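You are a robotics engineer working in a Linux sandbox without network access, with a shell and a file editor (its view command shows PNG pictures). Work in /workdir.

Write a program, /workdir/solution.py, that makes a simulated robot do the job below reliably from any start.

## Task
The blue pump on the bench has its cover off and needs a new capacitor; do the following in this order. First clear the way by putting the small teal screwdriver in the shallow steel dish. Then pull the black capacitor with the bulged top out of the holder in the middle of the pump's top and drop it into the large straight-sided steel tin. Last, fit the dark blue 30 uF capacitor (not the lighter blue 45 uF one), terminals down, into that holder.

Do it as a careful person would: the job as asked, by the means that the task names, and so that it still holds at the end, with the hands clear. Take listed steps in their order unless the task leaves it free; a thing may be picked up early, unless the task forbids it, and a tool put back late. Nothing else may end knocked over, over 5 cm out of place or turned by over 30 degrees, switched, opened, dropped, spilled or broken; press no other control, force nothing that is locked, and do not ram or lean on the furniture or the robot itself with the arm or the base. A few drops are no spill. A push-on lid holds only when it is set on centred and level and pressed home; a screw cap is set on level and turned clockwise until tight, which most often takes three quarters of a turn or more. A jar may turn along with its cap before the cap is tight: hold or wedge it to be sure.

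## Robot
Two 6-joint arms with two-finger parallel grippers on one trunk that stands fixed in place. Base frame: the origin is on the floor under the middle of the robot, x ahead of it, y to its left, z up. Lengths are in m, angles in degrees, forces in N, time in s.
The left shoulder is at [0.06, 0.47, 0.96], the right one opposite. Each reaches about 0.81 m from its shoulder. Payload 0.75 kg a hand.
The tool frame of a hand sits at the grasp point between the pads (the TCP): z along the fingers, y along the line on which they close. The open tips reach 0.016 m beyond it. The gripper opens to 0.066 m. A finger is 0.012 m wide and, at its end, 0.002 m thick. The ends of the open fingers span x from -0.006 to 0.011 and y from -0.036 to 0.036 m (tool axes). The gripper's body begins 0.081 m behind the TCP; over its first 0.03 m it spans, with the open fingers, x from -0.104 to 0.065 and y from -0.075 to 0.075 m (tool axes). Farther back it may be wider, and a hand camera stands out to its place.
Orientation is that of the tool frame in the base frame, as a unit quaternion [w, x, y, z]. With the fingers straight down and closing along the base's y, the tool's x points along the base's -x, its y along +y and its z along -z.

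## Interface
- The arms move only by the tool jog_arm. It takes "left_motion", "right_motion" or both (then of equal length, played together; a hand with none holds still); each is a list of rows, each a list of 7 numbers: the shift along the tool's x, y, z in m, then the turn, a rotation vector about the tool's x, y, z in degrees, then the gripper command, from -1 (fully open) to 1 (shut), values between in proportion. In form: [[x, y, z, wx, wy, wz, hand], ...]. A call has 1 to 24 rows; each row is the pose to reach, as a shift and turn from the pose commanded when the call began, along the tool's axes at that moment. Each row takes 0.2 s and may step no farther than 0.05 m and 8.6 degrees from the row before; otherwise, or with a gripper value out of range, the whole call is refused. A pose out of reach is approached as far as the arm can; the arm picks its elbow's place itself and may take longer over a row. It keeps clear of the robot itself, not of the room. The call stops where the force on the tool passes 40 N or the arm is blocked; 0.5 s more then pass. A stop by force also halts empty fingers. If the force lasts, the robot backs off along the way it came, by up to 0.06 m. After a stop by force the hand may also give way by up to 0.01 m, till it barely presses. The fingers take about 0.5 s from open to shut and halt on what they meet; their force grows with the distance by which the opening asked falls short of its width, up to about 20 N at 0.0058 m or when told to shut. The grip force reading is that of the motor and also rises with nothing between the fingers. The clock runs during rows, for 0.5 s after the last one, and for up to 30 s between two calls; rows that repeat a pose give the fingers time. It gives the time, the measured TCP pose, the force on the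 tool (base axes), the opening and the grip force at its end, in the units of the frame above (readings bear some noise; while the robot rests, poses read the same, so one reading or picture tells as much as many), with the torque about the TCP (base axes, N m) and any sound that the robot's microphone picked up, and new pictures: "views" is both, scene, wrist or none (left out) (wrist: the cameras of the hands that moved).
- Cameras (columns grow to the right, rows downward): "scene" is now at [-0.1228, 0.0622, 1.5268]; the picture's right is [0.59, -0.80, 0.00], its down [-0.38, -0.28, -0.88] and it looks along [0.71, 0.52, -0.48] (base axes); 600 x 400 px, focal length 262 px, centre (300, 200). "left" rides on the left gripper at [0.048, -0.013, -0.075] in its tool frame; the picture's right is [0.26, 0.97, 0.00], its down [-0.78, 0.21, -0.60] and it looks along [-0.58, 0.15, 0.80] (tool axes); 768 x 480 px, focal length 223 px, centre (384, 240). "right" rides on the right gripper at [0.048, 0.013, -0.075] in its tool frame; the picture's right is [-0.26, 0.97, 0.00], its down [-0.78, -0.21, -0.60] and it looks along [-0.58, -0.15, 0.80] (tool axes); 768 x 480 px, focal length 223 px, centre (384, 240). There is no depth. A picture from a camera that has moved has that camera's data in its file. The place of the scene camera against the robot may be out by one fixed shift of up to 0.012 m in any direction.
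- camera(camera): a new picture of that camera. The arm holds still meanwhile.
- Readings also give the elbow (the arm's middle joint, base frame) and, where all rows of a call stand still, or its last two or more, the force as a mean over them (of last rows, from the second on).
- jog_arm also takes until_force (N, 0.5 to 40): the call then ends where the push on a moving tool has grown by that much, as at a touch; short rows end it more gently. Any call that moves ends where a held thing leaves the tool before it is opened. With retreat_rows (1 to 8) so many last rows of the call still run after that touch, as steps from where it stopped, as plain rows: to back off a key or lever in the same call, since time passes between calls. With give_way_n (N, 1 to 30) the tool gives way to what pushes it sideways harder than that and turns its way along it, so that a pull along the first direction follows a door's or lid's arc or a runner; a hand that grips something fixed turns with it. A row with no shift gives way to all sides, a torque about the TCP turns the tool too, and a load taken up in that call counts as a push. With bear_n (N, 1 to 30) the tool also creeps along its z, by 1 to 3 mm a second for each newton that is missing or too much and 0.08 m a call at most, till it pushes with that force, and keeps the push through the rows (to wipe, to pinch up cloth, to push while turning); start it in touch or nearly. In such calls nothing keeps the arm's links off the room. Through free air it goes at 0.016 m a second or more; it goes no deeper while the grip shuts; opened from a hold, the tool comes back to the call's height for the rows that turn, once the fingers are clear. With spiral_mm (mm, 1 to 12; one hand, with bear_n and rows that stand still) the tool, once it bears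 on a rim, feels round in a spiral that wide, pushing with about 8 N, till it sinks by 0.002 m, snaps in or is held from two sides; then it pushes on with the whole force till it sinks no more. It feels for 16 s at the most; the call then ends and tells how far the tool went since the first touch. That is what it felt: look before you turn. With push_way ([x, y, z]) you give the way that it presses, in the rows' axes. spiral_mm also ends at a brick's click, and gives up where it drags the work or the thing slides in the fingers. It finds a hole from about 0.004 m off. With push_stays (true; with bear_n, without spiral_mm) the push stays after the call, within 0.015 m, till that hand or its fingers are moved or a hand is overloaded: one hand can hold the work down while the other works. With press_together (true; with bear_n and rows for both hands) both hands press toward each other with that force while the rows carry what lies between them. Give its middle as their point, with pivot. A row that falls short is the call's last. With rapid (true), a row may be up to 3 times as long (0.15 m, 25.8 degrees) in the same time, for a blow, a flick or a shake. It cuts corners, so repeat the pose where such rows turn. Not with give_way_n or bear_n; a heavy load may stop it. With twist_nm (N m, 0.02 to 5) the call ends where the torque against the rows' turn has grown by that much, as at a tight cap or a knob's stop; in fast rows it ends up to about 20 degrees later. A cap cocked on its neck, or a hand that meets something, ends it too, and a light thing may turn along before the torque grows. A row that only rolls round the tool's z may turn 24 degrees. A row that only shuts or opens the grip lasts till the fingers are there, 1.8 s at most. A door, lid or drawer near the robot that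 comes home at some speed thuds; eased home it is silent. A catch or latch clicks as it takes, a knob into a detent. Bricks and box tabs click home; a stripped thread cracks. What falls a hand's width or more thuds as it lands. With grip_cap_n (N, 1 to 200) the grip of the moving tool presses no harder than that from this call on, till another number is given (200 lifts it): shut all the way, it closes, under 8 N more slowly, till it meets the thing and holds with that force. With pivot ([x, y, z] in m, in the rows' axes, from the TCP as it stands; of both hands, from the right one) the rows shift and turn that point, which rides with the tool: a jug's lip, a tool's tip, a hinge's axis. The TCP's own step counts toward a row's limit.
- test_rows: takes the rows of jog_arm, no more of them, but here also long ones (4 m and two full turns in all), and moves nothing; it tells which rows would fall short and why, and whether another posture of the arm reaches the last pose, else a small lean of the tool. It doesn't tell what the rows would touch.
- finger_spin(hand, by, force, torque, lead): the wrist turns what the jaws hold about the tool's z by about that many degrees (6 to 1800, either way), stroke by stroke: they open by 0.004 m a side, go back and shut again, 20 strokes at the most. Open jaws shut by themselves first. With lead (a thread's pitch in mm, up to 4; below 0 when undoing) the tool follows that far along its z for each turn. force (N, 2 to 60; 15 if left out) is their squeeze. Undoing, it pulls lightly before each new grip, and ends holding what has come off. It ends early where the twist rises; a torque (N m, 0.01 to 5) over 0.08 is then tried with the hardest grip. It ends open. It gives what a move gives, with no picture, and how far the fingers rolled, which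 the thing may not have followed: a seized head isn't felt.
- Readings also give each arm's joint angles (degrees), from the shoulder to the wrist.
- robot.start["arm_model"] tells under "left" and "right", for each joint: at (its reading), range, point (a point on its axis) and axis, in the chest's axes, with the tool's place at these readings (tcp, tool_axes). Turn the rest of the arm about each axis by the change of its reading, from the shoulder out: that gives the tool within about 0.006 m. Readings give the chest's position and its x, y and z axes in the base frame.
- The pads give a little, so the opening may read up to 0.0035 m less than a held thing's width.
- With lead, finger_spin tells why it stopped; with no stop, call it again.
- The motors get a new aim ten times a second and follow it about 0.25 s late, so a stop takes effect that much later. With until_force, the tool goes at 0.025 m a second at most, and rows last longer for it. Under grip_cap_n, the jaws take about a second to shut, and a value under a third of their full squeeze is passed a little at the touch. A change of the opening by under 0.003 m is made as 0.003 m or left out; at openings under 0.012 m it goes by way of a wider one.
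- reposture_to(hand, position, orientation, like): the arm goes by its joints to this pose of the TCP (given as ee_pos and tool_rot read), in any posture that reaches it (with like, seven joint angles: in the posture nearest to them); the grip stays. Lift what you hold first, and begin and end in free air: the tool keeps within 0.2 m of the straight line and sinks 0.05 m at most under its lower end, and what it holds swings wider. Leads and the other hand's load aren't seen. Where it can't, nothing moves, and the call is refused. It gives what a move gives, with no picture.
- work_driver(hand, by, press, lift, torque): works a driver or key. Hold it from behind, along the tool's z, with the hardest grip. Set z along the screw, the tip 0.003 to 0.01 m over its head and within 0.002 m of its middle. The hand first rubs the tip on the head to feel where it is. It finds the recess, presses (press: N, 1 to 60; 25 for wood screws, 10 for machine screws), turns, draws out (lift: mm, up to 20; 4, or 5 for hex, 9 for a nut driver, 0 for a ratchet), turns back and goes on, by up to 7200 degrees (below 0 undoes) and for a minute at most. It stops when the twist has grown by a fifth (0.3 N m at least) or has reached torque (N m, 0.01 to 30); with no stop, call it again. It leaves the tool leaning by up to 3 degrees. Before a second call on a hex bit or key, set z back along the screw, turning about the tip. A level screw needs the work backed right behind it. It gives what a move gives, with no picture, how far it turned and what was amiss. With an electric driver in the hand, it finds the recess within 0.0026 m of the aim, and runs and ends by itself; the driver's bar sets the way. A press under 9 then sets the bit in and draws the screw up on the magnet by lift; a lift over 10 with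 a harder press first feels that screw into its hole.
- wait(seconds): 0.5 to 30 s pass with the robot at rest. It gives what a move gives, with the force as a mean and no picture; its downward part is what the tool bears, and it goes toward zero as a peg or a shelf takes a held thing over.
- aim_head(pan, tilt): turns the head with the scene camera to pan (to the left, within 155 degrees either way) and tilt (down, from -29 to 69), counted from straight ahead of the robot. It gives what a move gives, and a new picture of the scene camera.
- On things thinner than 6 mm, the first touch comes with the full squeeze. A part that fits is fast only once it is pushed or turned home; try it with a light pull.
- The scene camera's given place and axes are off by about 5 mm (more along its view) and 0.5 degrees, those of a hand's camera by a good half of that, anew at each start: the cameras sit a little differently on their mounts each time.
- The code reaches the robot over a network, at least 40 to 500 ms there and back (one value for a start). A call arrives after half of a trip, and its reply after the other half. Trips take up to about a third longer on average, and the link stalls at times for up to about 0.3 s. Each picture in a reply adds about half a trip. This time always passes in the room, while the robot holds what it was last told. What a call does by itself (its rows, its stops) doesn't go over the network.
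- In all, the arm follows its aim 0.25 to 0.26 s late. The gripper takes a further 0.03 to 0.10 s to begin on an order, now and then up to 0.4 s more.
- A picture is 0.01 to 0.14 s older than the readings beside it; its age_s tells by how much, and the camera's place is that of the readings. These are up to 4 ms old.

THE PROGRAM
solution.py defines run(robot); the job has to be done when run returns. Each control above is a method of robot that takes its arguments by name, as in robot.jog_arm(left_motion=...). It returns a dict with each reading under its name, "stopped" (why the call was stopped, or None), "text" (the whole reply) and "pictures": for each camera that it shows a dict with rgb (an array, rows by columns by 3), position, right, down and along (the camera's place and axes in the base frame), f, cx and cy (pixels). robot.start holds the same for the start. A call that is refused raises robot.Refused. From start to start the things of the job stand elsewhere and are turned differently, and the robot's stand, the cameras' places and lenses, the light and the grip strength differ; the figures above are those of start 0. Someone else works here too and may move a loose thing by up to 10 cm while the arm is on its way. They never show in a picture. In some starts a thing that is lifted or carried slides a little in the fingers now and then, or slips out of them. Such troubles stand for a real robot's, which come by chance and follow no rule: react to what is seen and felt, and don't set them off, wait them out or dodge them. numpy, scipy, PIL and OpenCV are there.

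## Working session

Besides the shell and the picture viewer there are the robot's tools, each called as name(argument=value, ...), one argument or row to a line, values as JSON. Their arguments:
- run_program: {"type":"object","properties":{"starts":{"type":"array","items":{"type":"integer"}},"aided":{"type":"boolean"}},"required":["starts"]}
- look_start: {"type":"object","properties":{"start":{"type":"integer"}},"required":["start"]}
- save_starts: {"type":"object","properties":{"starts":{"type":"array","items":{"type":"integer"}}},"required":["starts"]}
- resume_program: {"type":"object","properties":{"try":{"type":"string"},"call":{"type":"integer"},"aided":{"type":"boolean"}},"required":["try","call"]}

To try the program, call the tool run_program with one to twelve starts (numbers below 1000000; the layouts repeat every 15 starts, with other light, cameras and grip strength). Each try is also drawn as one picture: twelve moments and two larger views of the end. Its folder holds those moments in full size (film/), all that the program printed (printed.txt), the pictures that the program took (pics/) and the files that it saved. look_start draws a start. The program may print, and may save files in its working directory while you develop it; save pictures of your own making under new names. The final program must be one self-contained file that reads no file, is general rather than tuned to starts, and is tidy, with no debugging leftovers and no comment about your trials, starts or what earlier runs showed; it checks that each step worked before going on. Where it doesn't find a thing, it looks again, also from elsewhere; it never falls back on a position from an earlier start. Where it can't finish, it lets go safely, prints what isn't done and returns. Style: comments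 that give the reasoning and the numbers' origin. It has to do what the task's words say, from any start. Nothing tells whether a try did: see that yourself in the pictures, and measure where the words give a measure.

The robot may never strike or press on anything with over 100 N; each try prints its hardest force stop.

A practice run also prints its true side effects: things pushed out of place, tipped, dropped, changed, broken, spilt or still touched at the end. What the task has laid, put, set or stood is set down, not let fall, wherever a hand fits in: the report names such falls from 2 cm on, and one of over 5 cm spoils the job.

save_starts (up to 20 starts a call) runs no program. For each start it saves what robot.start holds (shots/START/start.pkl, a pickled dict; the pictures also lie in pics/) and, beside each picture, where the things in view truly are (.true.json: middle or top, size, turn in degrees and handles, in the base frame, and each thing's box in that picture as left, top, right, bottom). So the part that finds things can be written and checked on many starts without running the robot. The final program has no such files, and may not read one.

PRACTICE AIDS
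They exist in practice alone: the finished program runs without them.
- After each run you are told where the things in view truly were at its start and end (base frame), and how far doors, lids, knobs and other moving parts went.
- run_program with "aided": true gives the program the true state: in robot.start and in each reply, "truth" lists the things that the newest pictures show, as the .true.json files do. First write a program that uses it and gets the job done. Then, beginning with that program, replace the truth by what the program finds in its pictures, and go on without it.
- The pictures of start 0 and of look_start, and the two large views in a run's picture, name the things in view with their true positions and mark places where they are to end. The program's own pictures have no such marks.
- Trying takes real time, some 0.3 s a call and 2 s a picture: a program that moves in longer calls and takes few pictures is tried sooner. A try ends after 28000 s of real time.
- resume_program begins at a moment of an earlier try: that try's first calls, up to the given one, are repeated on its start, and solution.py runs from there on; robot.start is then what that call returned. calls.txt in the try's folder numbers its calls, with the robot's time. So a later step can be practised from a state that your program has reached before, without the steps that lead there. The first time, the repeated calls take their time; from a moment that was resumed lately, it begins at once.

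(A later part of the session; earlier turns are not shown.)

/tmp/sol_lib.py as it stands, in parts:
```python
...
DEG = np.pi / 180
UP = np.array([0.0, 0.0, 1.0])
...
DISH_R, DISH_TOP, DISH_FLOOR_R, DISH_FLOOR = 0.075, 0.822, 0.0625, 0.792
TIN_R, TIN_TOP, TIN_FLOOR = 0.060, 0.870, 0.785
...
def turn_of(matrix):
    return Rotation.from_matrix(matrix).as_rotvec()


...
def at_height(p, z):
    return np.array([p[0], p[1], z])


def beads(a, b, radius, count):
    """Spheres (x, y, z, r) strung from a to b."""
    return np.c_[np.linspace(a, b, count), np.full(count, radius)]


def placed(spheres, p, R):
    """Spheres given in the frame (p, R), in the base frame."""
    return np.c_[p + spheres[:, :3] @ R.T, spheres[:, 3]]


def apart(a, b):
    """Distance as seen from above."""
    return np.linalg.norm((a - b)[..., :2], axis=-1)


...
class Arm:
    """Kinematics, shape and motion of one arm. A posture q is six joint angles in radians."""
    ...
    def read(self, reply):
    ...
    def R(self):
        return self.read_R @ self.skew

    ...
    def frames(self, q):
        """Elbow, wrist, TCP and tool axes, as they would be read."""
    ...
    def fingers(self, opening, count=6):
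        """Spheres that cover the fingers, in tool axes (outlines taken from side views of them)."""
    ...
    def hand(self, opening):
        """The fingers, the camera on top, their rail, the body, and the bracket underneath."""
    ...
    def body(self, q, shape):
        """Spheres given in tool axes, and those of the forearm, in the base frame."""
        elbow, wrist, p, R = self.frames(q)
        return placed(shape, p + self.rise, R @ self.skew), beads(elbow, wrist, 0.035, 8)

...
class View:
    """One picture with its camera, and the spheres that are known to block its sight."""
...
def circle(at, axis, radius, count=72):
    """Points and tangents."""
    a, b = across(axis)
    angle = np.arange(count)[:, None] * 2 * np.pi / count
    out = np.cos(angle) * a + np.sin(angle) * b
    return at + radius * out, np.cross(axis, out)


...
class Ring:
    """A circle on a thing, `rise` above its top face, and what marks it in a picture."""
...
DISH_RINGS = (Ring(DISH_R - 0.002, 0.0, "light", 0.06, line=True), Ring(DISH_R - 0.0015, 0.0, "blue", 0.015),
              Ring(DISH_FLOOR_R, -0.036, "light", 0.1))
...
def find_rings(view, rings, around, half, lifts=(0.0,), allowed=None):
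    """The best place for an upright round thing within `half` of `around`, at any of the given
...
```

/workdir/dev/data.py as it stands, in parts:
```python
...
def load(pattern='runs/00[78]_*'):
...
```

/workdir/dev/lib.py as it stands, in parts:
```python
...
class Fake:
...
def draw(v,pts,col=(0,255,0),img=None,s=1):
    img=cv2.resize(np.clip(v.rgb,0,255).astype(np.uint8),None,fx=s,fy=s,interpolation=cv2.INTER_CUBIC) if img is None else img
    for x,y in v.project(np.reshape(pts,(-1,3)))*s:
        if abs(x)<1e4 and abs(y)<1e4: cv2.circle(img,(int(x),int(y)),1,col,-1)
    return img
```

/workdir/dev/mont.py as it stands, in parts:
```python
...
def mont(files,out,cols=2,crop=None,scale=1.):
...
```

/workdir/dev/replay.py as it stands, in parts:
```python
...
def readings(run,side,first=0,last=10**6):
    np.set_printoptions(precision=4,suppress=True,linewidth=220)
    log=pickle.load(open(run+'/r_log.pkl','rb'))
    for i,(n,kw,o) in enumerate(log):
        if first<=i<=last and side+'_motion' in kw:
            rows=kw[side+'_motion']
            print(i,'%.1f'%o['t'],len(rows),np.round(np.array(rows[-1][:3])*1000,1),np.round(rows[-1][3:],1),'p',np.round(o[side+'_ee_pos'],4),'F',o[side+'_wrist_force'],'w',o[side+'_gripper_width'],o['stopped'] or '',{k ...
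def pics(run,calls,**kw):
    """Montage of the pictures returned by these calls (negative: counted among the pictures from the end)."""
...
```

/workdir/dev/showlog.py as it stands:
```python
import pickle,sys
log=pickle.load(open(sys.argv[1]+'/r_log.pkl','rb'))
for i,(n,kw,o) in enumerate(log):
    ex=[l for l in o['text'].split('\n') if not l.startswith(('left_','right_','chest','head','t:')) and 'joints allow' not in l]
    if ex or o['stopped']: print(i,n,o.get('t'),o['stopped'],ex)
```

```bash
cd /workdir && cat > dev/t14.py <<'EOF'
from dev.replay import *
np.set_printoptions(precision=2,suppress=True,linewidth=200,sign=' ')
run,side,a,b=sys.argv[1],sys.argv[2],int(sys.argv[3]),int(sys.argv[4])
log=pickle.load(open(run+'/r_log.pkl','rb'))
arm=Arm(Fake(log[0][2]),side)
for i,(n,kw,o) in enumerate(log):
    if side+'_ee_pos' in o:
        arm.read(o); j=np.array(o[side+'_joint angles'])[Arm.JOINTS]*arm.signs; p,R=arm.frames(j*DEG)[2:]
        if a<=i<=b: print(i,'joints',j,'finer-joints',arm.q/DEG-j,'dp',(arm.read_p-p)*1e3,'dR',turn_of(R.T@arm.read_R)/DEG)
    elif a<=i<=b:
        v=View(o['pictures'][side],(),arm); print(i,'mount',v.mount[0]*1e3,v.mount[1][2]*100,v.mount[1][0]*100, o['pictures'][side]['along'])
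EOF
python3 -m dev.t14 runs/012_start9 left 60 83
```

```text
60 joints [-52.   55.4  55.5  56.8  39.1 104.1] finer-joints [-0.   -0.02  0.08  0.05  0.   -0.04] dp [-0.12  0.21 -0.24] dR [ 0.03 -0.02  0.03]
61 joints [-51.9  55.5  55.1  55.7  38.9 105.4] finer-joints [-0.03 -0.14  0.12  0.02 -0.03 -0.1 ] dp [-0.37 -0.22  0.9 ] dR [-0.06  0.04 -0.07]
62 joints [-51.9  55.5  55.7  57.   38.  103.8] finer-joints [ 0.06  0.05 -0.26 -0.35  0.2   0.23] dp [ 0.63  0.39  0.54] dR [ 0.11 -0.09 -0.18]
63 joints [-51.9  55.9  55.6  57.   38.5 103.8] finer-joints [ 0.06 -0.09 -0.02 -0.19  0.08  0.04] dp [ 0.44  0.59  0.81] dR [ 0.06 -0.05 -0.21]
64 joints [-51.9  53.9  55.4  54.   40.1 107.6] finer-joints [ 0.06 -0.07  0.07 -0.06  0.03  0.02] dp [ 0.35  0.76  0.22] dR [ 0.07 -0.05 -0.07]
65 joints [-51.9  53.2  54.8  53.5  41.  108.3] finer-joints [ 0.08 -0.17  0.1  -0.23 -0.07  0.11] dp [ 0.26  0.51  0.93] dR [-0.07 -0.07 -0.14]
66 mount [ 48.31 -12.92 -74.59] [-57.5   15.23  80.38] [ 25.7   96.64   0.07] [ 0.26 -0.19 -0.95]
67 joints [-52.6  12.   58.7  53.7  95.2 109.7] finer-joints [-0.03 -0.1   0.11 -0.08 -0.04 -0.06] dp [-0.44 -0.09 -0.05] dR [-0.08 -0.07 -0.02]
68 mount [ 48.42 -13.45 -73.06] [-57.95  15.37  80.04] [ 25.87  96.59   0.19] [ 0.35  0.01 -0.94]
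69 joints [-40.7  11.7  66.4  47.4  77.4 114.5] finer-joints [ 0.09 -0.11  0.05 -0.07 -0.04 -0.07] dp [-0.03  0.81  0.5 ] dR [-0.03 -0.02 -0.18]
70 mount [ 48.27 -12.76 -73.62] [-57.72  15.41  80.2 ] [25.59 96.67 -0.15] [ 0.34 -0.04 -0.94]
71 joints [-39.8  12.7  64.1  45.   79.2 117.8] finer-joints [ 0.07 -0.1  -0.03 -0.09  0.05  0.07] dp [-0.27  0.7   0.79] dR [-0.02 -0.04 -0.08]
72 joints [-39.6  13.   63.4  44.6  79.3 118.3] finer-joints [ 0.03 -0.07 -0.01 -0.15  0.03  0.05] dp [-0.35  0.13  0.29] dR [-0.07 -0.11 -0.06]
73 mount [ 48.16 -13.1  -74.38] [-57.51  15.42  80.34] [25.85 96.6  -0.05] [ 0.29 -0.04 -0.96]
74 joints [-39.6  13.   64.8  45.   78.5 116.9] finer-joints [ 0.02 -0.03  0.05  0.12  0.01 -0.2 ] dp [ 0.08  0.55  0.19] dR [ 0.09  0.09 -0.18]
75 joints [-39.6  13.   64.9  44.6  78.4 117.6] finer-joints [ 0.06 -0.03  0.01  0.02  0.09  0.05] dp [-0.09  0.8   0.14] dR [ 0.12 -0.02 -0.  ]
76 joints [-39.6  12.9  64.9  44.8  78.2 117.1] finer-joints [ 0.02  0.09 -0.07  0.08  0.16 -0.06] dp [ 0.13  0.51 -0.32] dR [ 0.21 -0.01 -0.05]
77 joints [-39.6  12.7  65.2  44.9  78.2 116.9] finer-joints [ 0.07 -0.06  0.03 -0.08  0.06 -0.  ] dp [-0.15  0.7   0.04] dR [ 0.05 -0.09 -0.09]
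78 mount [ 48.31 -13.15 -74.66] [-57.62  15.37  80.27] [25.67 96.65 -0.08] [ 0.29 -0.04 -0.96]
79 joints [-39.6  12.6  65.1  44.9  78.5 117.1] finer-joints [ 0.05 -0.06  0.02 -0.04  0.01 -0.03] dp [-0.09  0.49  0.32] dR [ 0.   -0.02 -0.1 ]
80 joints [-39.6  13.   64.6  44.9  78.4 117.4] finer-joints [ 0.04 -0.05  0.23  0.09 -0.1  -0.1 ] dp [ 0.11  0.55 -0.66] dR [ 0.08  0.05  0.01]
81 mount [ 48.72 -12.74 -74.33] [-57.77  15.41  80.16] [25.66 96.66 -0.09] [ 0.29 -0.03 -0.96]
82 joints [-39.7  12.1  68.9  46.5  74.6 113.9] finer-joints [-0.02 -0.11  0.17  0.03 -0.12 -0.16] dp [-0.28 -0.    0.07] dR [-0.08  0.05 -0.09]
83 mount [ 48.42 -13.15 -74.28] [-57.8   15.36  80.15] [ 25.74  96.64   0.03] [ 0.32 -0.04 -0.95]
```

```bash
cd /workdir && python3 dev/showlog.py runs/012_start5 | grep -v taken; python3 - <<'EOF'
from dev.replay import *
log=pickle.load(open('runs/012_start7/r_log.pkl','rb'))
v=View(log[1][2]['pictures']['scene']); im=draw(v,circle(np.array([.268,1.2033,.87]),UP,.06,24)[0],s=2)
ims=[im[200:680,200:968]]
for run in ('012_start7','012_start9','012_start5'):
    log=pickle.load(open('runs/%s/r_log.pkl'%run,'rb')); ims.append(next(l[2]['pictures']['left']['rgb'] for l in log if l[0]=='camera'))
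mont([np.array(i) for i in ims],'pics/m.png')
EOF
```

```text
15 jog_arm 25.0 stopped in row 1 (left hand): the held thing left the tool; the commanded pose is now the measured one ['stopped in row 1 (left hand): the held thing left the tool; the commanded pose is now the measured one']
```

View /workdir/pics/m.png

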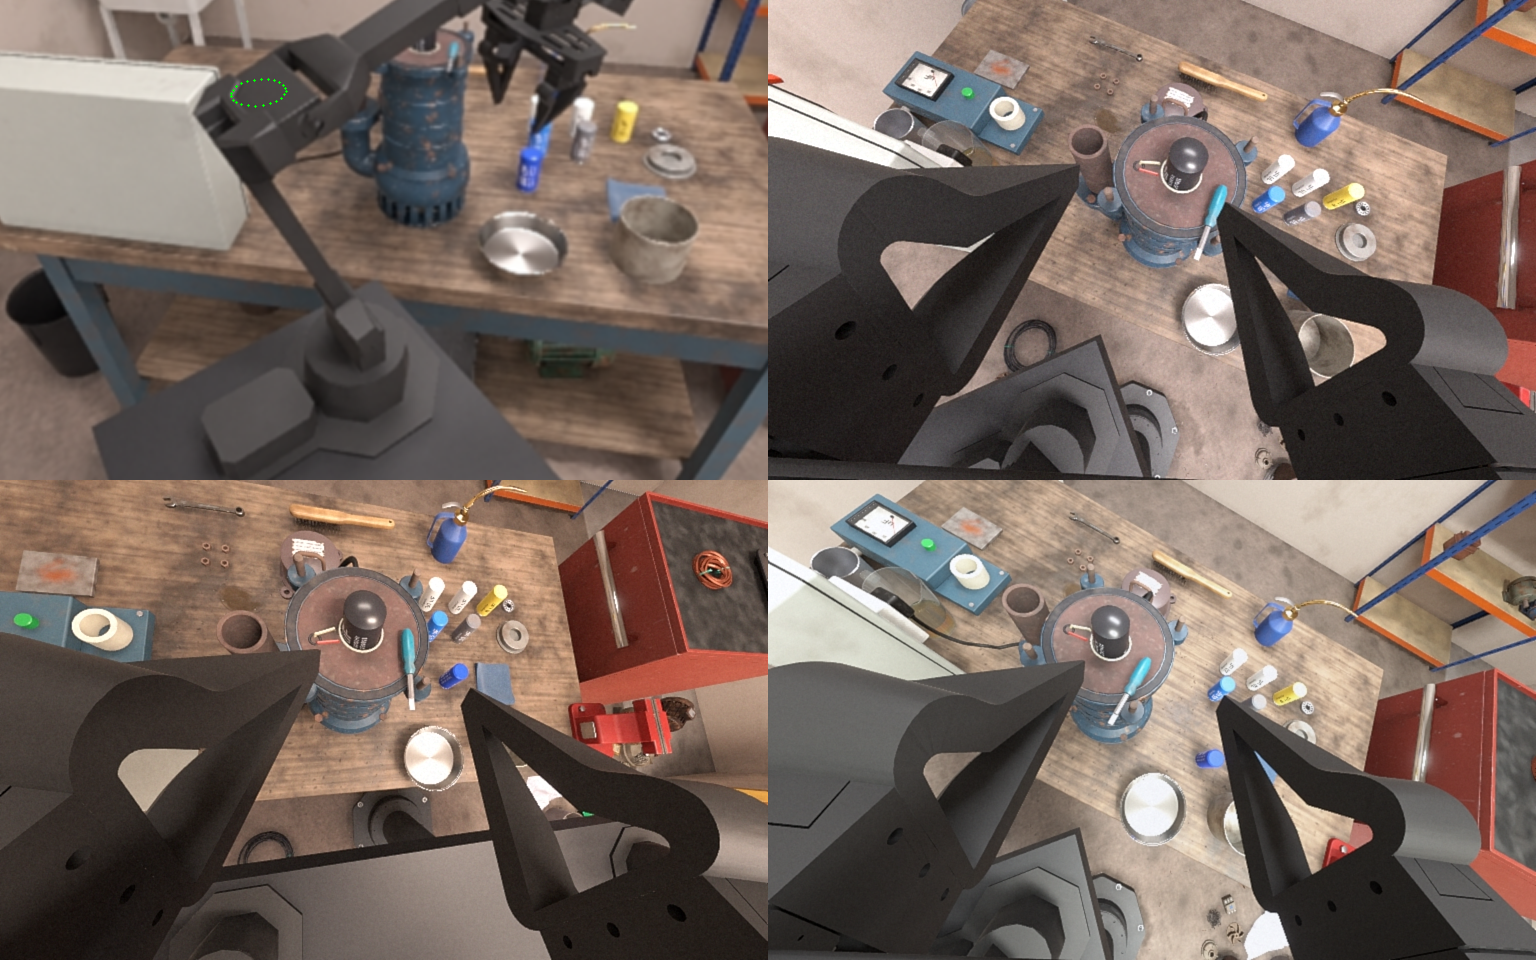

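save_starts(
  starts=[100,101,102,103,104,105,106,107,108,109,110,111,112,113,114,115,116,117,118,119],
)

```text
shots/100: start.pkl, pics/000_scene.true.json, pics/000_right.true.json, pics/000_left.true.json
shots/101: start.pkl, pics/000_scene.true.json, pics/000_right.true.json, pics/000_left.true.json
shots/102: start.pkl, pics/000_scene.true.json, pics/000_right.true.json, pics/000_left.true.json
shots/103: start.pkl, pics/000_scene.true.json, pics/000_right.true.json, pics/000_left.true.json
shots/104: start.pkl, pics/000_scene.true.json, pics/000_right.true.json, pics/000_left.true.json
shots/105: start.pkl, pics/000_scene.true.json, pics/000_right.true.json, pics/000_left.true.json
shots/106: start.pkl, pics/000_scene.true.json, pics/000_right.true.json, pics/000_left.true.json
shots/107: start.pkl, pics/000_scene.true.json, pics/000_right.true.json, pics/000_left.true.json
shots/108: start.pkl, pics/000_scene.true.json, pics/000_right.true.json, pics/000_left.true.json
shots/109: start.pkl, pics/000_scene.true.json, pics/000_right.true.json, pics/000_left.true.json
shots/110: start.pkl, pics/000_scene.true.json, pics/000_right.true.json, pics/000_left.true.json
shots/111: start.pkl, pics/000_scene.true.json, pics/000_right.true.json, pics/000_left.true.json
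shots/112: start.pkl, pics/000_scene.true.json, pics/000_right.true.json, pics/000_left.true.json
shots/113: start.pkl, pics/000_scene.true.json, pics/000_right.true.json, pics/000_left.true.json
shots/114: start.pkl, pics/000_scene.true.json, pics/000_right.true.json, pics/000_left.true.json
shots/115: start.pkl, pics/000_scene.true.json, pics/000_right.true.json, pics/000_left.true.json
shots/116: start.pkl, pics/000_scene.true.json, pics/000_right.true.json, pics/000_left.true.json
shots/117: start.pkl, pics/000_scene.true.json, pics/000_right.true.json, pics/000_left.true.json
shots/118: start.pkl, pics/000_scene.true.json, pics/000_right.true.json, pics/000_left.true.json
shots/119: start.pkl, pics/000_scene.true.json, pics/000_right.true.json, pics/000_left.true.json
```

```bash
cd /workdir && cat > dev/t15.py <<'EOF'
from dev.replay import *
import json
def blockers(st):
    b=[]
    for side in ('left','right'):
        arm=Arm(Fake(st),side); e,w=arm.frames(arm.q)[:2]
        b+=[arm.body(arm.q,arm.hand(.066))[0]+[0,0,0,.012],beads(e,w,.05,8),beads(arm.shoulder,e,.045,8),beads(e,e,.08,1),beads(arm.shoulder,arm.shoulder-.1*UP,.1,2)]
    return np.vstack(b)
def scenes():
    for d in sorted(glob.glob('shots/*'),key=lambda d:int(d[6:])):
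        st=pickle.load(open(d+'/start.pkl','rb')); T={t['name']:t for t in json.load(open(d+'/pics/000_scene.true.json'))['things']}
        yield d,View(st['pictures']['scene'],blockers(st)),T
    for d in sorted(glob.glob('runs/008*')+glob.glob('runs/012*')):
        k=int(d.split('start')[1])%15; log=pickle.load(open(d+'/r_log.pkl','rb'))
        T={t['name']:t for t in json.load(open(f'shots/{k}/pics/000_scene.true.json'))['things']}
        if log[1][0]=='aim_head': yield d,View(log[1][2]['pictures']['scene'],blockers(log[0][2])),T
if __name__=='__main__':
    line=Ring(TIN_R-.001,0,'light',.1,True)
    sets={'line':(line,),
      'l+blue':(line,Ring(TIN_R,0,'blue',.02)),
      'l+foot':(line,Ring(TIN_R,-.09,'blue',.02)),
      'l+blue+foot':(line,Ring(TIN_R,0,'blue',.02),Ring(TIN_R,-.09,'blue',.02)),
      'l+in':(line,Ring(TIN_R-.005,0,'dark',.15)),
      'all':(line,Ring(TIN_R-.005,0,'dark',.15),Ring(TIN_R,0,'blue',.02),Ring(TIN_R,-.09,'blue',.02)),
      'all2':(line,Ring(TIN_R-.005,0,'dark',.15),Ring(TIN_R,0,'blue',.02),Ring(TIN_R,-.045,'blue',.02),Ring(TIN_R,-.09,'blue',.02)),}
    S=list(scenes()); sh=np.array([[.06,.47,0],[.06,-.47,0]])
    for name,rings in sets.items():
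        res=[]
        for d,v,T in S:
            P=at_height(T['scrap tin']['centre'],TIN_TOP); D=np.array(T['nut dish']['centre'])
            ok=lambda at:(np.minimum(apart(at,sh[0]),apart(at,sh[1]))<.8)&(apart(at,D)>.1)&(at[...,0]>.25)
            a=find_rings(v,rings,P,.025,(-.01,0,.01)); b=find_rings(v,rings,at_height(D,TIN_TOP),.7,(0,),lambda at:ok(at)&(apart(at,P)>.06))
            res.append((a.fit,b.fit))
        r=np.array(res); print(name,'true min %.2f med %.2f false max %.2f med %.2f ratio'%(r[:,0].min(),np.median(r[:,0]),r[:,1].max(),np.median(r[:,1])),np.sort(r[:,0]/r[:,1])[:6],flush=True)
EOF
timeout 560 python3 -m dev.t15
```

```text
line true min 0.01 med 0.40 false max 0.24 med 0.11 ratio [0.14 0.87 1.04 1.06 1.21 1.39]
l+blue true min 0.15 med 0.37 false max 0.40 med 0.31 ratio [0.47 0.58 0.65 0.68 0.72 0.73]
l+foot true min 0.17 med 0.38 false max 0.47 med 0.40 ratio [0.46 0.54 0.59 0.62 0.65 0.67]
l+blue+foot true min 0.19 med 0.37 false max 0.41 med 0.37 ratio [0.54 0.57 0.58 0.63 0.65 0.66]
l+in true min 0.42 med 0.62 false max 0.36 med 0.29 ratio [1.28 1.31 1.46 1.48 1.5  1.53]
all true min 0.36 med 0.48 false max 0.45 med 0.36 ratio [0.86 0.92 1.   1.01 1.02 1.02]
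all2 true min 0.33 med 0.41 false max 0.44 med 0.38 ratio [0.76 0.84 0.88 0.89 0.92 0.93]
```

```bash
cd /workdir && python3 - <<'EOF'
s=open('dev/t15.py').read()
i=s.index("    sets={"); j=s.index("    S=list")
s=s[:i]+'''    sets={'in':(Ring(TIN_R-.005,0,'dark',.15),),
      'l+in.1':(line,Ring(TIN_R-.005,0,'dark',.1)),
      'l+in.25':(line,Ring(TIN_R-.005,0,'dark',.25)),
      'l+in3':(line,Ring(TIN_R-.003,0,'dark',.2)),
      'l+in7':(line,Ring(TIN_R-.007,0,'dark',.2)),
      'l.05+in':(Ring(TIN_R-.001,0,'light',.05,True),Ring(TIN_R-.005,0,'dark',.2)),
      'dish':DISH_RINGS,
      'dish+in':DISH_RINGS+(Ring(DISH_R-.006,0,'dark',.15),),}
'''+s[j:]
s=s.replace("            ok=lambda","            if 'dish' in name: P,D=at_height(D,DISH_TOP),P\n            ok=lambda").replace("at_height(D,TIN_TOP),.7","at_height(D,P[2]),.7")
open('dev/t15.py','w').write(s)
EOF
timeout 560 python3 -m dev.t15
```

```text
in true min 0.69 med 0.91 false max 0.84 med 0.70 ratio [0.83 0.91 1.01 1.11 1.12 1.13]
l+in.1 true min 0.44 med 0.63 false max 0.41 med 0.33 ratio [1.17 1.3  1.34 1.37 1.38 1.39]
l+in.25 true min 0.37 med 0.58 false max 0.31 med 0.24 ratio [1.44 1.49 1.55 1.58 1.62 1.66]
l+in3 true min 0.38 med 0.54 false max 0.32 med 0.24 ratio [1.3  1.31 1.34 1.37 1.51 1.59]
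l+in7 true min 0.43 med 0.64 false max 0.33 med 0.28 ratio [1.43 1.45 1.46 1.47 1.55 1.57]
l.05+in true min 0.45 med 0.64 false max 0.33 med 0.28 ratio [1.49 1.53 1.59 1.62 1.64 1.68]
dish true min 0.52 med 0.61 false max 0.42 med 0.33 ratio [1.3  1.49 1.56 1.58 1.62 1.63]
dish+in true min 0.45 med 0.52 false max 0.37 med 0.30 ratio [1.35 1.37 1.46 1.47 1.47 1.51]
```

```bash
cd /workdir && python3 - <<'EOF'
from dev.replay import *
log=pickle.load(open('runs/012_start5/r_log.pkl','rb')); has=[i for i,l in enumerate(log) if l[2].get('pictures')]; print(has)
readings('runs/012_start5','left',12,17)
pics('runs/012_start5',[16,18]+[h for h in has if 54<h<72][:6]+has[-4:],cols=4,crop=(130,0,640,380),scale=.8)
EOF
cut -c1-150 runs/012_start5/trace.txt | sed -n '22,34p'
```

```text
[0, 1, 4, 6, 8, 10, 16, 19, 22, 24, 30, 32, 34, 37, 40, 42, 44, 46, 48, 53, 57, 59, 61, 64, 66, 70, 73, 75, 81, 83, 85, 91, 94, 97, 99, 102, 104]
12 21.0 1 [-2.3 -0.5  3.3] [-0.2 -0.1  0.1  0. ] p [0.3352 0.7812 1.1033] F [3.0, 0.8, 11.8] w 0.032  
13 22.7 4 [0. 0. 0.] [0. 0. 0. 1.] p [0.3311 0.7852 1.103 ] F [-2.4, 1.0, 9.4] w 0.0131  
14 23.9 2 [ 13.3   0.8 -17.5] [-0.   0.1 -0.   1. ] p [0.3331 0.7833 1.1171] F [-7.0, -6.8, -1.5] w 0.0023  
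15 25.0 1 [  6.9  -3.7 -17.6] [0.3 2.2 0.5 1. ] p [0.333  0.7829 1.1181] F [-1.0, 0.5, -0.1] w 0.0 stopped in row 1 (left hand): the held thing left the tool; the commanded pose is now the measured one 
17 27.2 4 [0. 0. 0.] [0. 0. 0. 0.] p [0.3337 0.7821 1.118 ] F [1.2, 0.1, 1.3] w 0.032  
32 dish 0.33 0.5585303 [0.3286 0.5879 0.8226]
32 plan 0.35 0.00 0.35 left 144.00 True [0.3286 0.5879 0.792 ] 0.00
34 dish 0.46 0.6451875 [0.3356 0.5948 0.8212]
42 plan 1.06 0.37 0.69 left 36.00 True [0.5161 0.5037 0.785 ] 0.03
44 deck 0.62 0.78356326 [0.3209 0.8424 1.0895] [ 0.0101 -0.0108  0.9999]
44 plan 0.91 0.22 0.69 left 36.00 True [0.5161 0.5037 0.785 ] 0.03
46 deck 0.59 0.86224085 [0.3204 0.8424 1.0947] [0.0021 0.0076 1.    ]
48 deck 0.54 0.8519326 [0.3195 0.8431 1.0934] [-0.0075 -0.0005  1.    ]
53 load 0.71587634 [-0.0237 -0.001   0.0167] [ 0.803  -0.0241 -0.5955]
53 plan 0.93 0.00 0.93 left 36.00 True [0.5161 0.5037 0.785 ] 0.03
57 load 0.4713588 [-0.0174 -0.0001  0.0145] [ 0.7709 -0.0079 -0.6369]
57 tin 0.35 1.0 [0.5402 0.4986 0.8873]
57 plan 0.79 0.00 0.79 left 36.00 True [0.5402 0.4986 0.785 ] 0.03Traceback (most recent call last):
  File "<stdin>", line 4, in <module>
  File "/workdir/dev/replay.py", line 42, in pics
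    a=np.array(list(log[c][2]['pictures'].values())[0]['rgb']).copy()
               ~~~~~~~~~~~~~~~~~~~~~~~~~~~~~~~~~~~~^^^
IndexError: list index out of range
```

View /workdir/pics/m.png

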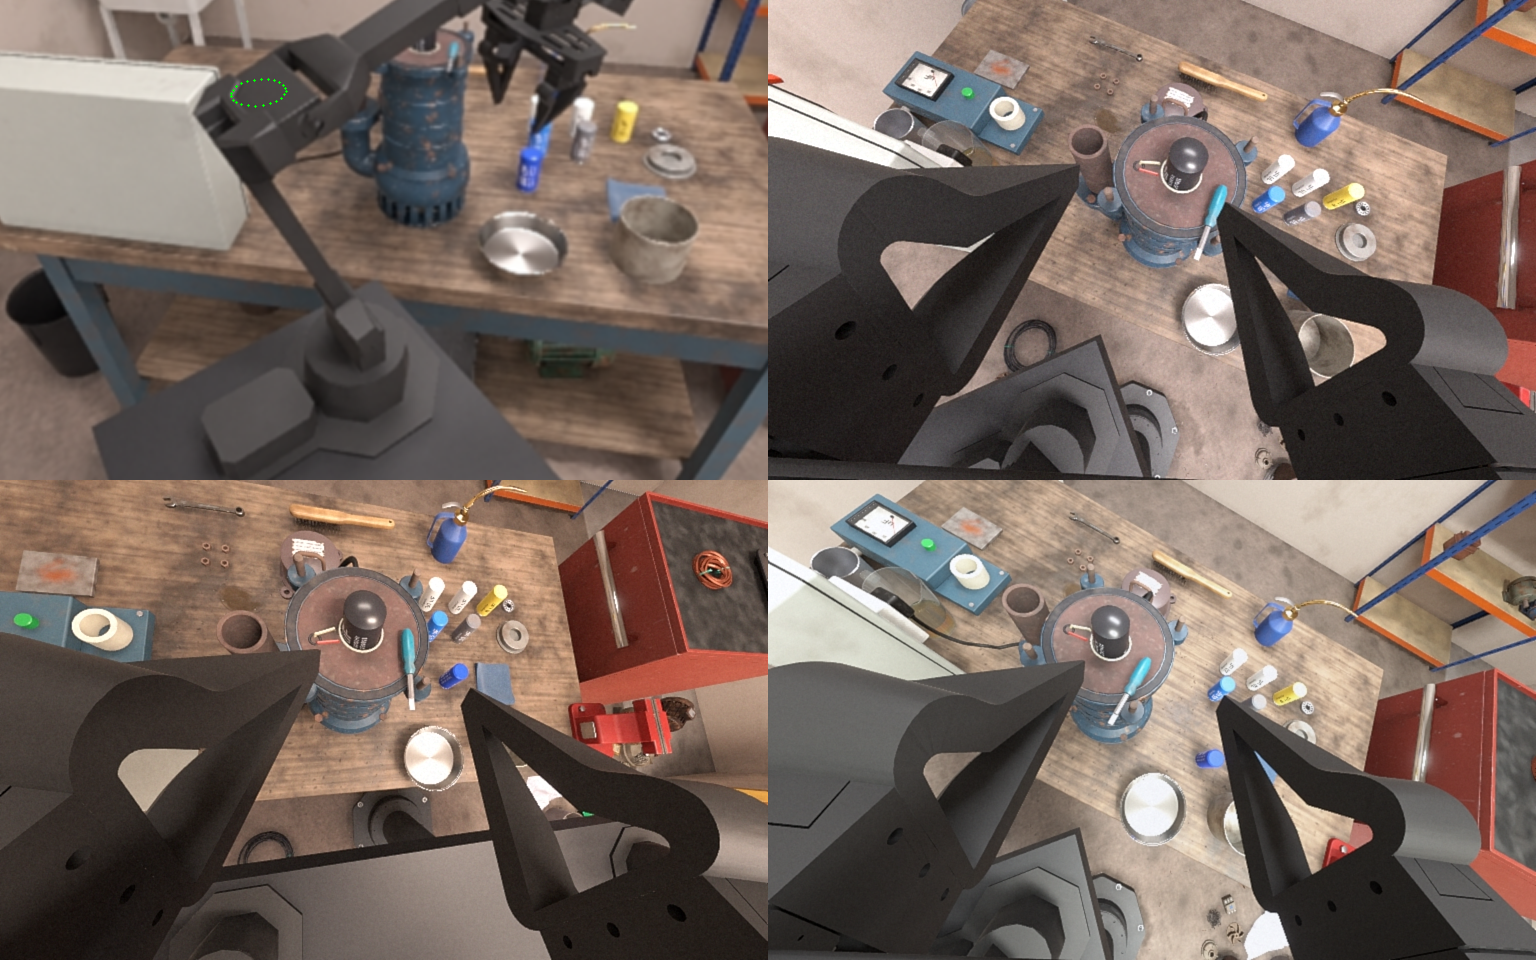

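```bash
cd /workdir && python3 - <<'EOF'
from dev.replay import *
pics('runs/012_start5',[16,19,53,57,59,61,64,66,81,85,97,102],cols=4,crop=(130,0,640,380),scale=.75)
EOF
```

```text
(no output)
```

View /workdir/pics/m.png

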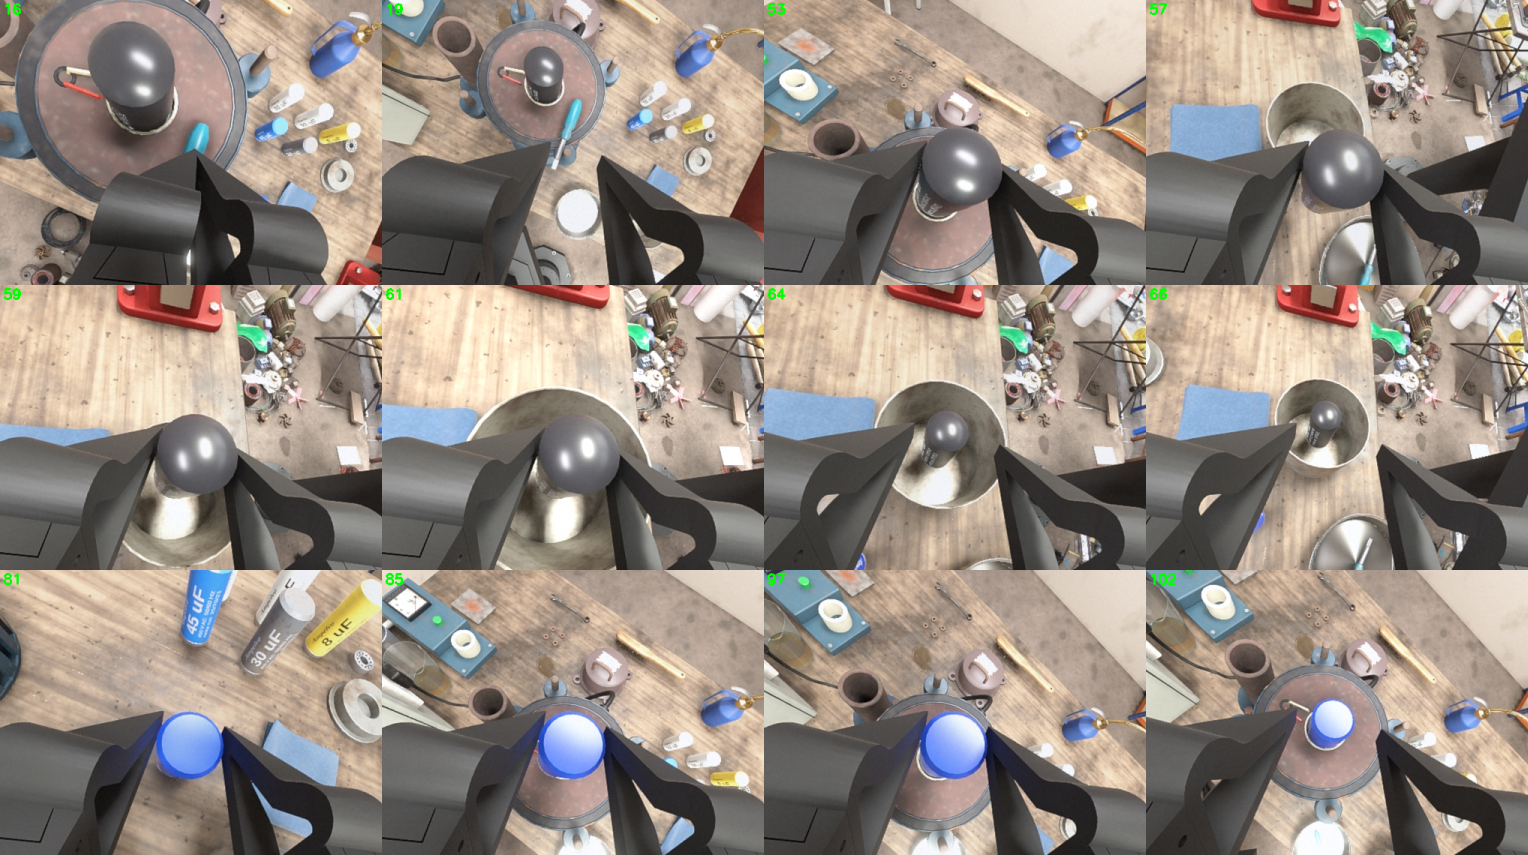

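```bash
cd /workdir && cut -c1-130 runs/012_start5/trace.txt | grep -E "^(7[0-9]|8[0-9]|9[0-9]) (load|insert)"; python3 - <<'EOF'
from dev.replay import *
def views(run,calls):
    log=pickle.load(open(run+'/r_log.pkl','rb')); arm=Arm(Fake(log[0][2]),'left'); has=[i for i,l in enumerate(log) if l[0]=='camera']
    calls=[has[c] if c<0 else c for c in calls]
    for i,(n,kw,o) in enumerate(log):
        if 'left_ee_pos' in o: arm.read(o)
        if i in calls: yield i,View(o['pictures']['left'],placed(arm.fingers(arm.width,9)+[0,0,0,.003],arm.p,arm.R),arm)
ims=[]
L=[v for r,c in (('012_start5',[19,57,64,66]),('012_start9',[44,48,50]),('012_start7',[-1])) for _,v in views('runs/'+r,c)]
for v in L:
    m=v.clear==0; m[:240]=0; m[:,:20]=0;m[:,-20:]=0; m[-20:]=0
    r,g,b=v.rgb.transpose(2,0,1); sat=(r-b)/(r+g+b+1)
    print('finger',np.median(v.rgb[m],0),'%.3f'%np.median(sat[m]),'rest',np.median(v.rgb[v.clear>0],0))
    a=np.clip(v.rgb,0,255).astype(np.uint8); s=cv2.applyColorMap(np.clip(128+(sat-np.median(sat[m]))*1200,0,255).astype(np.uint8),cv2.COLORMAP_JET)[...,::-1]
    ims+=[a,s]
mont(ims,'pics/m.png',cols=4,crop=(200,20,600,320),scale=.95)
EOF
```

```text
81 load 0.9686009 [-0.0365  0.0065  0.0356] [ 0.721  -0.1079 -0.6845]
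83 load 0.98630136 [-0.036   0.0064  0.0384] [ 0.7087 -0.1008 -0.6983]
85 load 0.8868119 [-0.0357  0.0048  0.0368] [ 0.7131 -0.0658 -0.698 ]
85 insert [ 0.001  -0.0026 -0.0014]
91 load 0.9315069 [-0.0362  0.0018  0.0358] [ 0.7171  0.0169 -0.6968]
91 insert [ 0.0018 -0.002   0.0073]
94 load 0.9066667 [-0.0364  0.0017  0.0361] [ 0.7198  0.0164 -0.694 ]
94 insert [ 0.0001 -0.0016 -0.0016]Traceback (most recent call last):
  File "<stdin>", line 9, in <module>
  File "<stdin>", line 7, in views
KeyError: 'left'
```

View /workdir/pics/m.png

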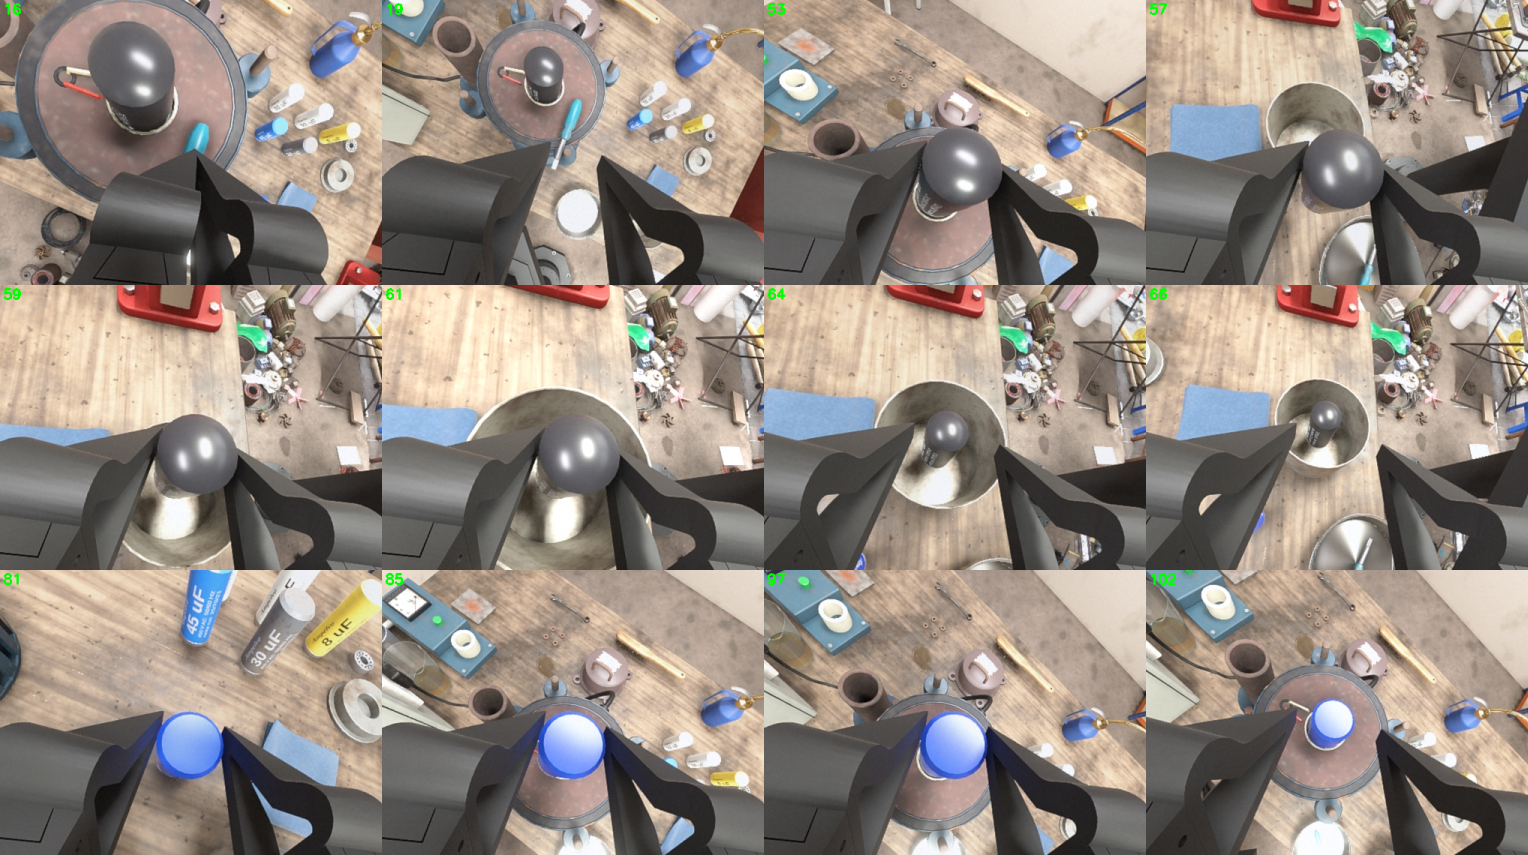

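```bash
cd /workdir && cat >> dev/replay.py <<'EOF'
def views(run,calls=None):
    log=pickle.load(open(run+'/r_log.pkl','rb')); arms={s:Arm(Fake(log[0][2]),s) for s in ('left','right')}; has=[i for i,l in enumerate(log) if l[0]=='camera']
    calls=has if calls is None else [has[c] if c<0 else c for c in calls]
    for i,(n,kw,o) in enumerate(log):
        if 'left_ee_pos' in o: [a.read(o) for a in arms.values()]
        if i in calls and i in has:
            arm=arms[kw['camera']]; v=View(o['pictures'][arm.side],placed(arm.fingers(arm.width,9)+[0,0,0,.003],arm.p,arm.R),arm); v.arm=arm; v.i=i
            yield v
EOF
grep -n "tin" runs/012_start9/trace.txt | cut -c1-60; python3 - <<'EOF' && echo OK
from dev.replay import *
ims=[]
L=[v for r,c in (('012_start5',[19,57,64,66]),('012_start9',[42,48,49,50,51]),('012_start7',[-1,-2])) for v in views('runs/'+r,c)][:8]
for v in L:
    m=v.clear==0; m[:240]=0; m[:,:20]=0;m[:,-20:]=0; m[-20:]=0
    r,g,b=v.rgb.transpose(2,0,1); sat=(r-b)/(r+g+b+1)
    print(v.i,'finger',np.median(v.rgb[m],0),'%.3f'%np.median(sat[m]),'rest',np.median(v.rgb[v.clear>0],0))
    a=np.clip(v.rgb,0,255).astype(np.uint8); s=cv2.applyColorMap(np.clip(128+(sat-np.median(sat[m]))*1200,0,255).astype(np.uint8),cv2.COLORMAP_JET)[...,::-1]
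    ims+=[a,s]
mont(ims,'pics/m.png',cols=4,crop=(200,20,600,300),scale=.85)
EOF
```

```text
2:1 survey tin 0.82 [ 0.4037 -0.1228  0.87  ]
25:42 tin 0.41 0.85465837 [ 0.3905 -0.1196  0.8638]
28:44 tin 0.32 0.90607476 [ 0.3914 -0.121   0.8701]
19 finger [70.85 68.65 67.44] 0.022 rest [166.03 148.07 137.08]
57 finger [90.91 89.65 86.97] 0.015 rest [156.07 147.88 134.08]
64 finger [80.46 80.6  78.88] 0.016 rest [170.48 158.02 144.03]
66 finger [83.9  82.57 80.48] 0.016 rest [181.46 167.01 150.74]
42 finger [75.02 65.4  59.7 ] 0.080 rest [181.03 134.84 111.53]
49 finger [51.82 43.54 38.79] 0.096 rest [170.11 128.06 107.02]
51 finger [52.9  44.64 39.83] 0.091 rest [165.96 126.6  105.61]
45 finger [50.05 45.35 43.92] 0.057 rest [150.15 128.4  119.04]
OK
```

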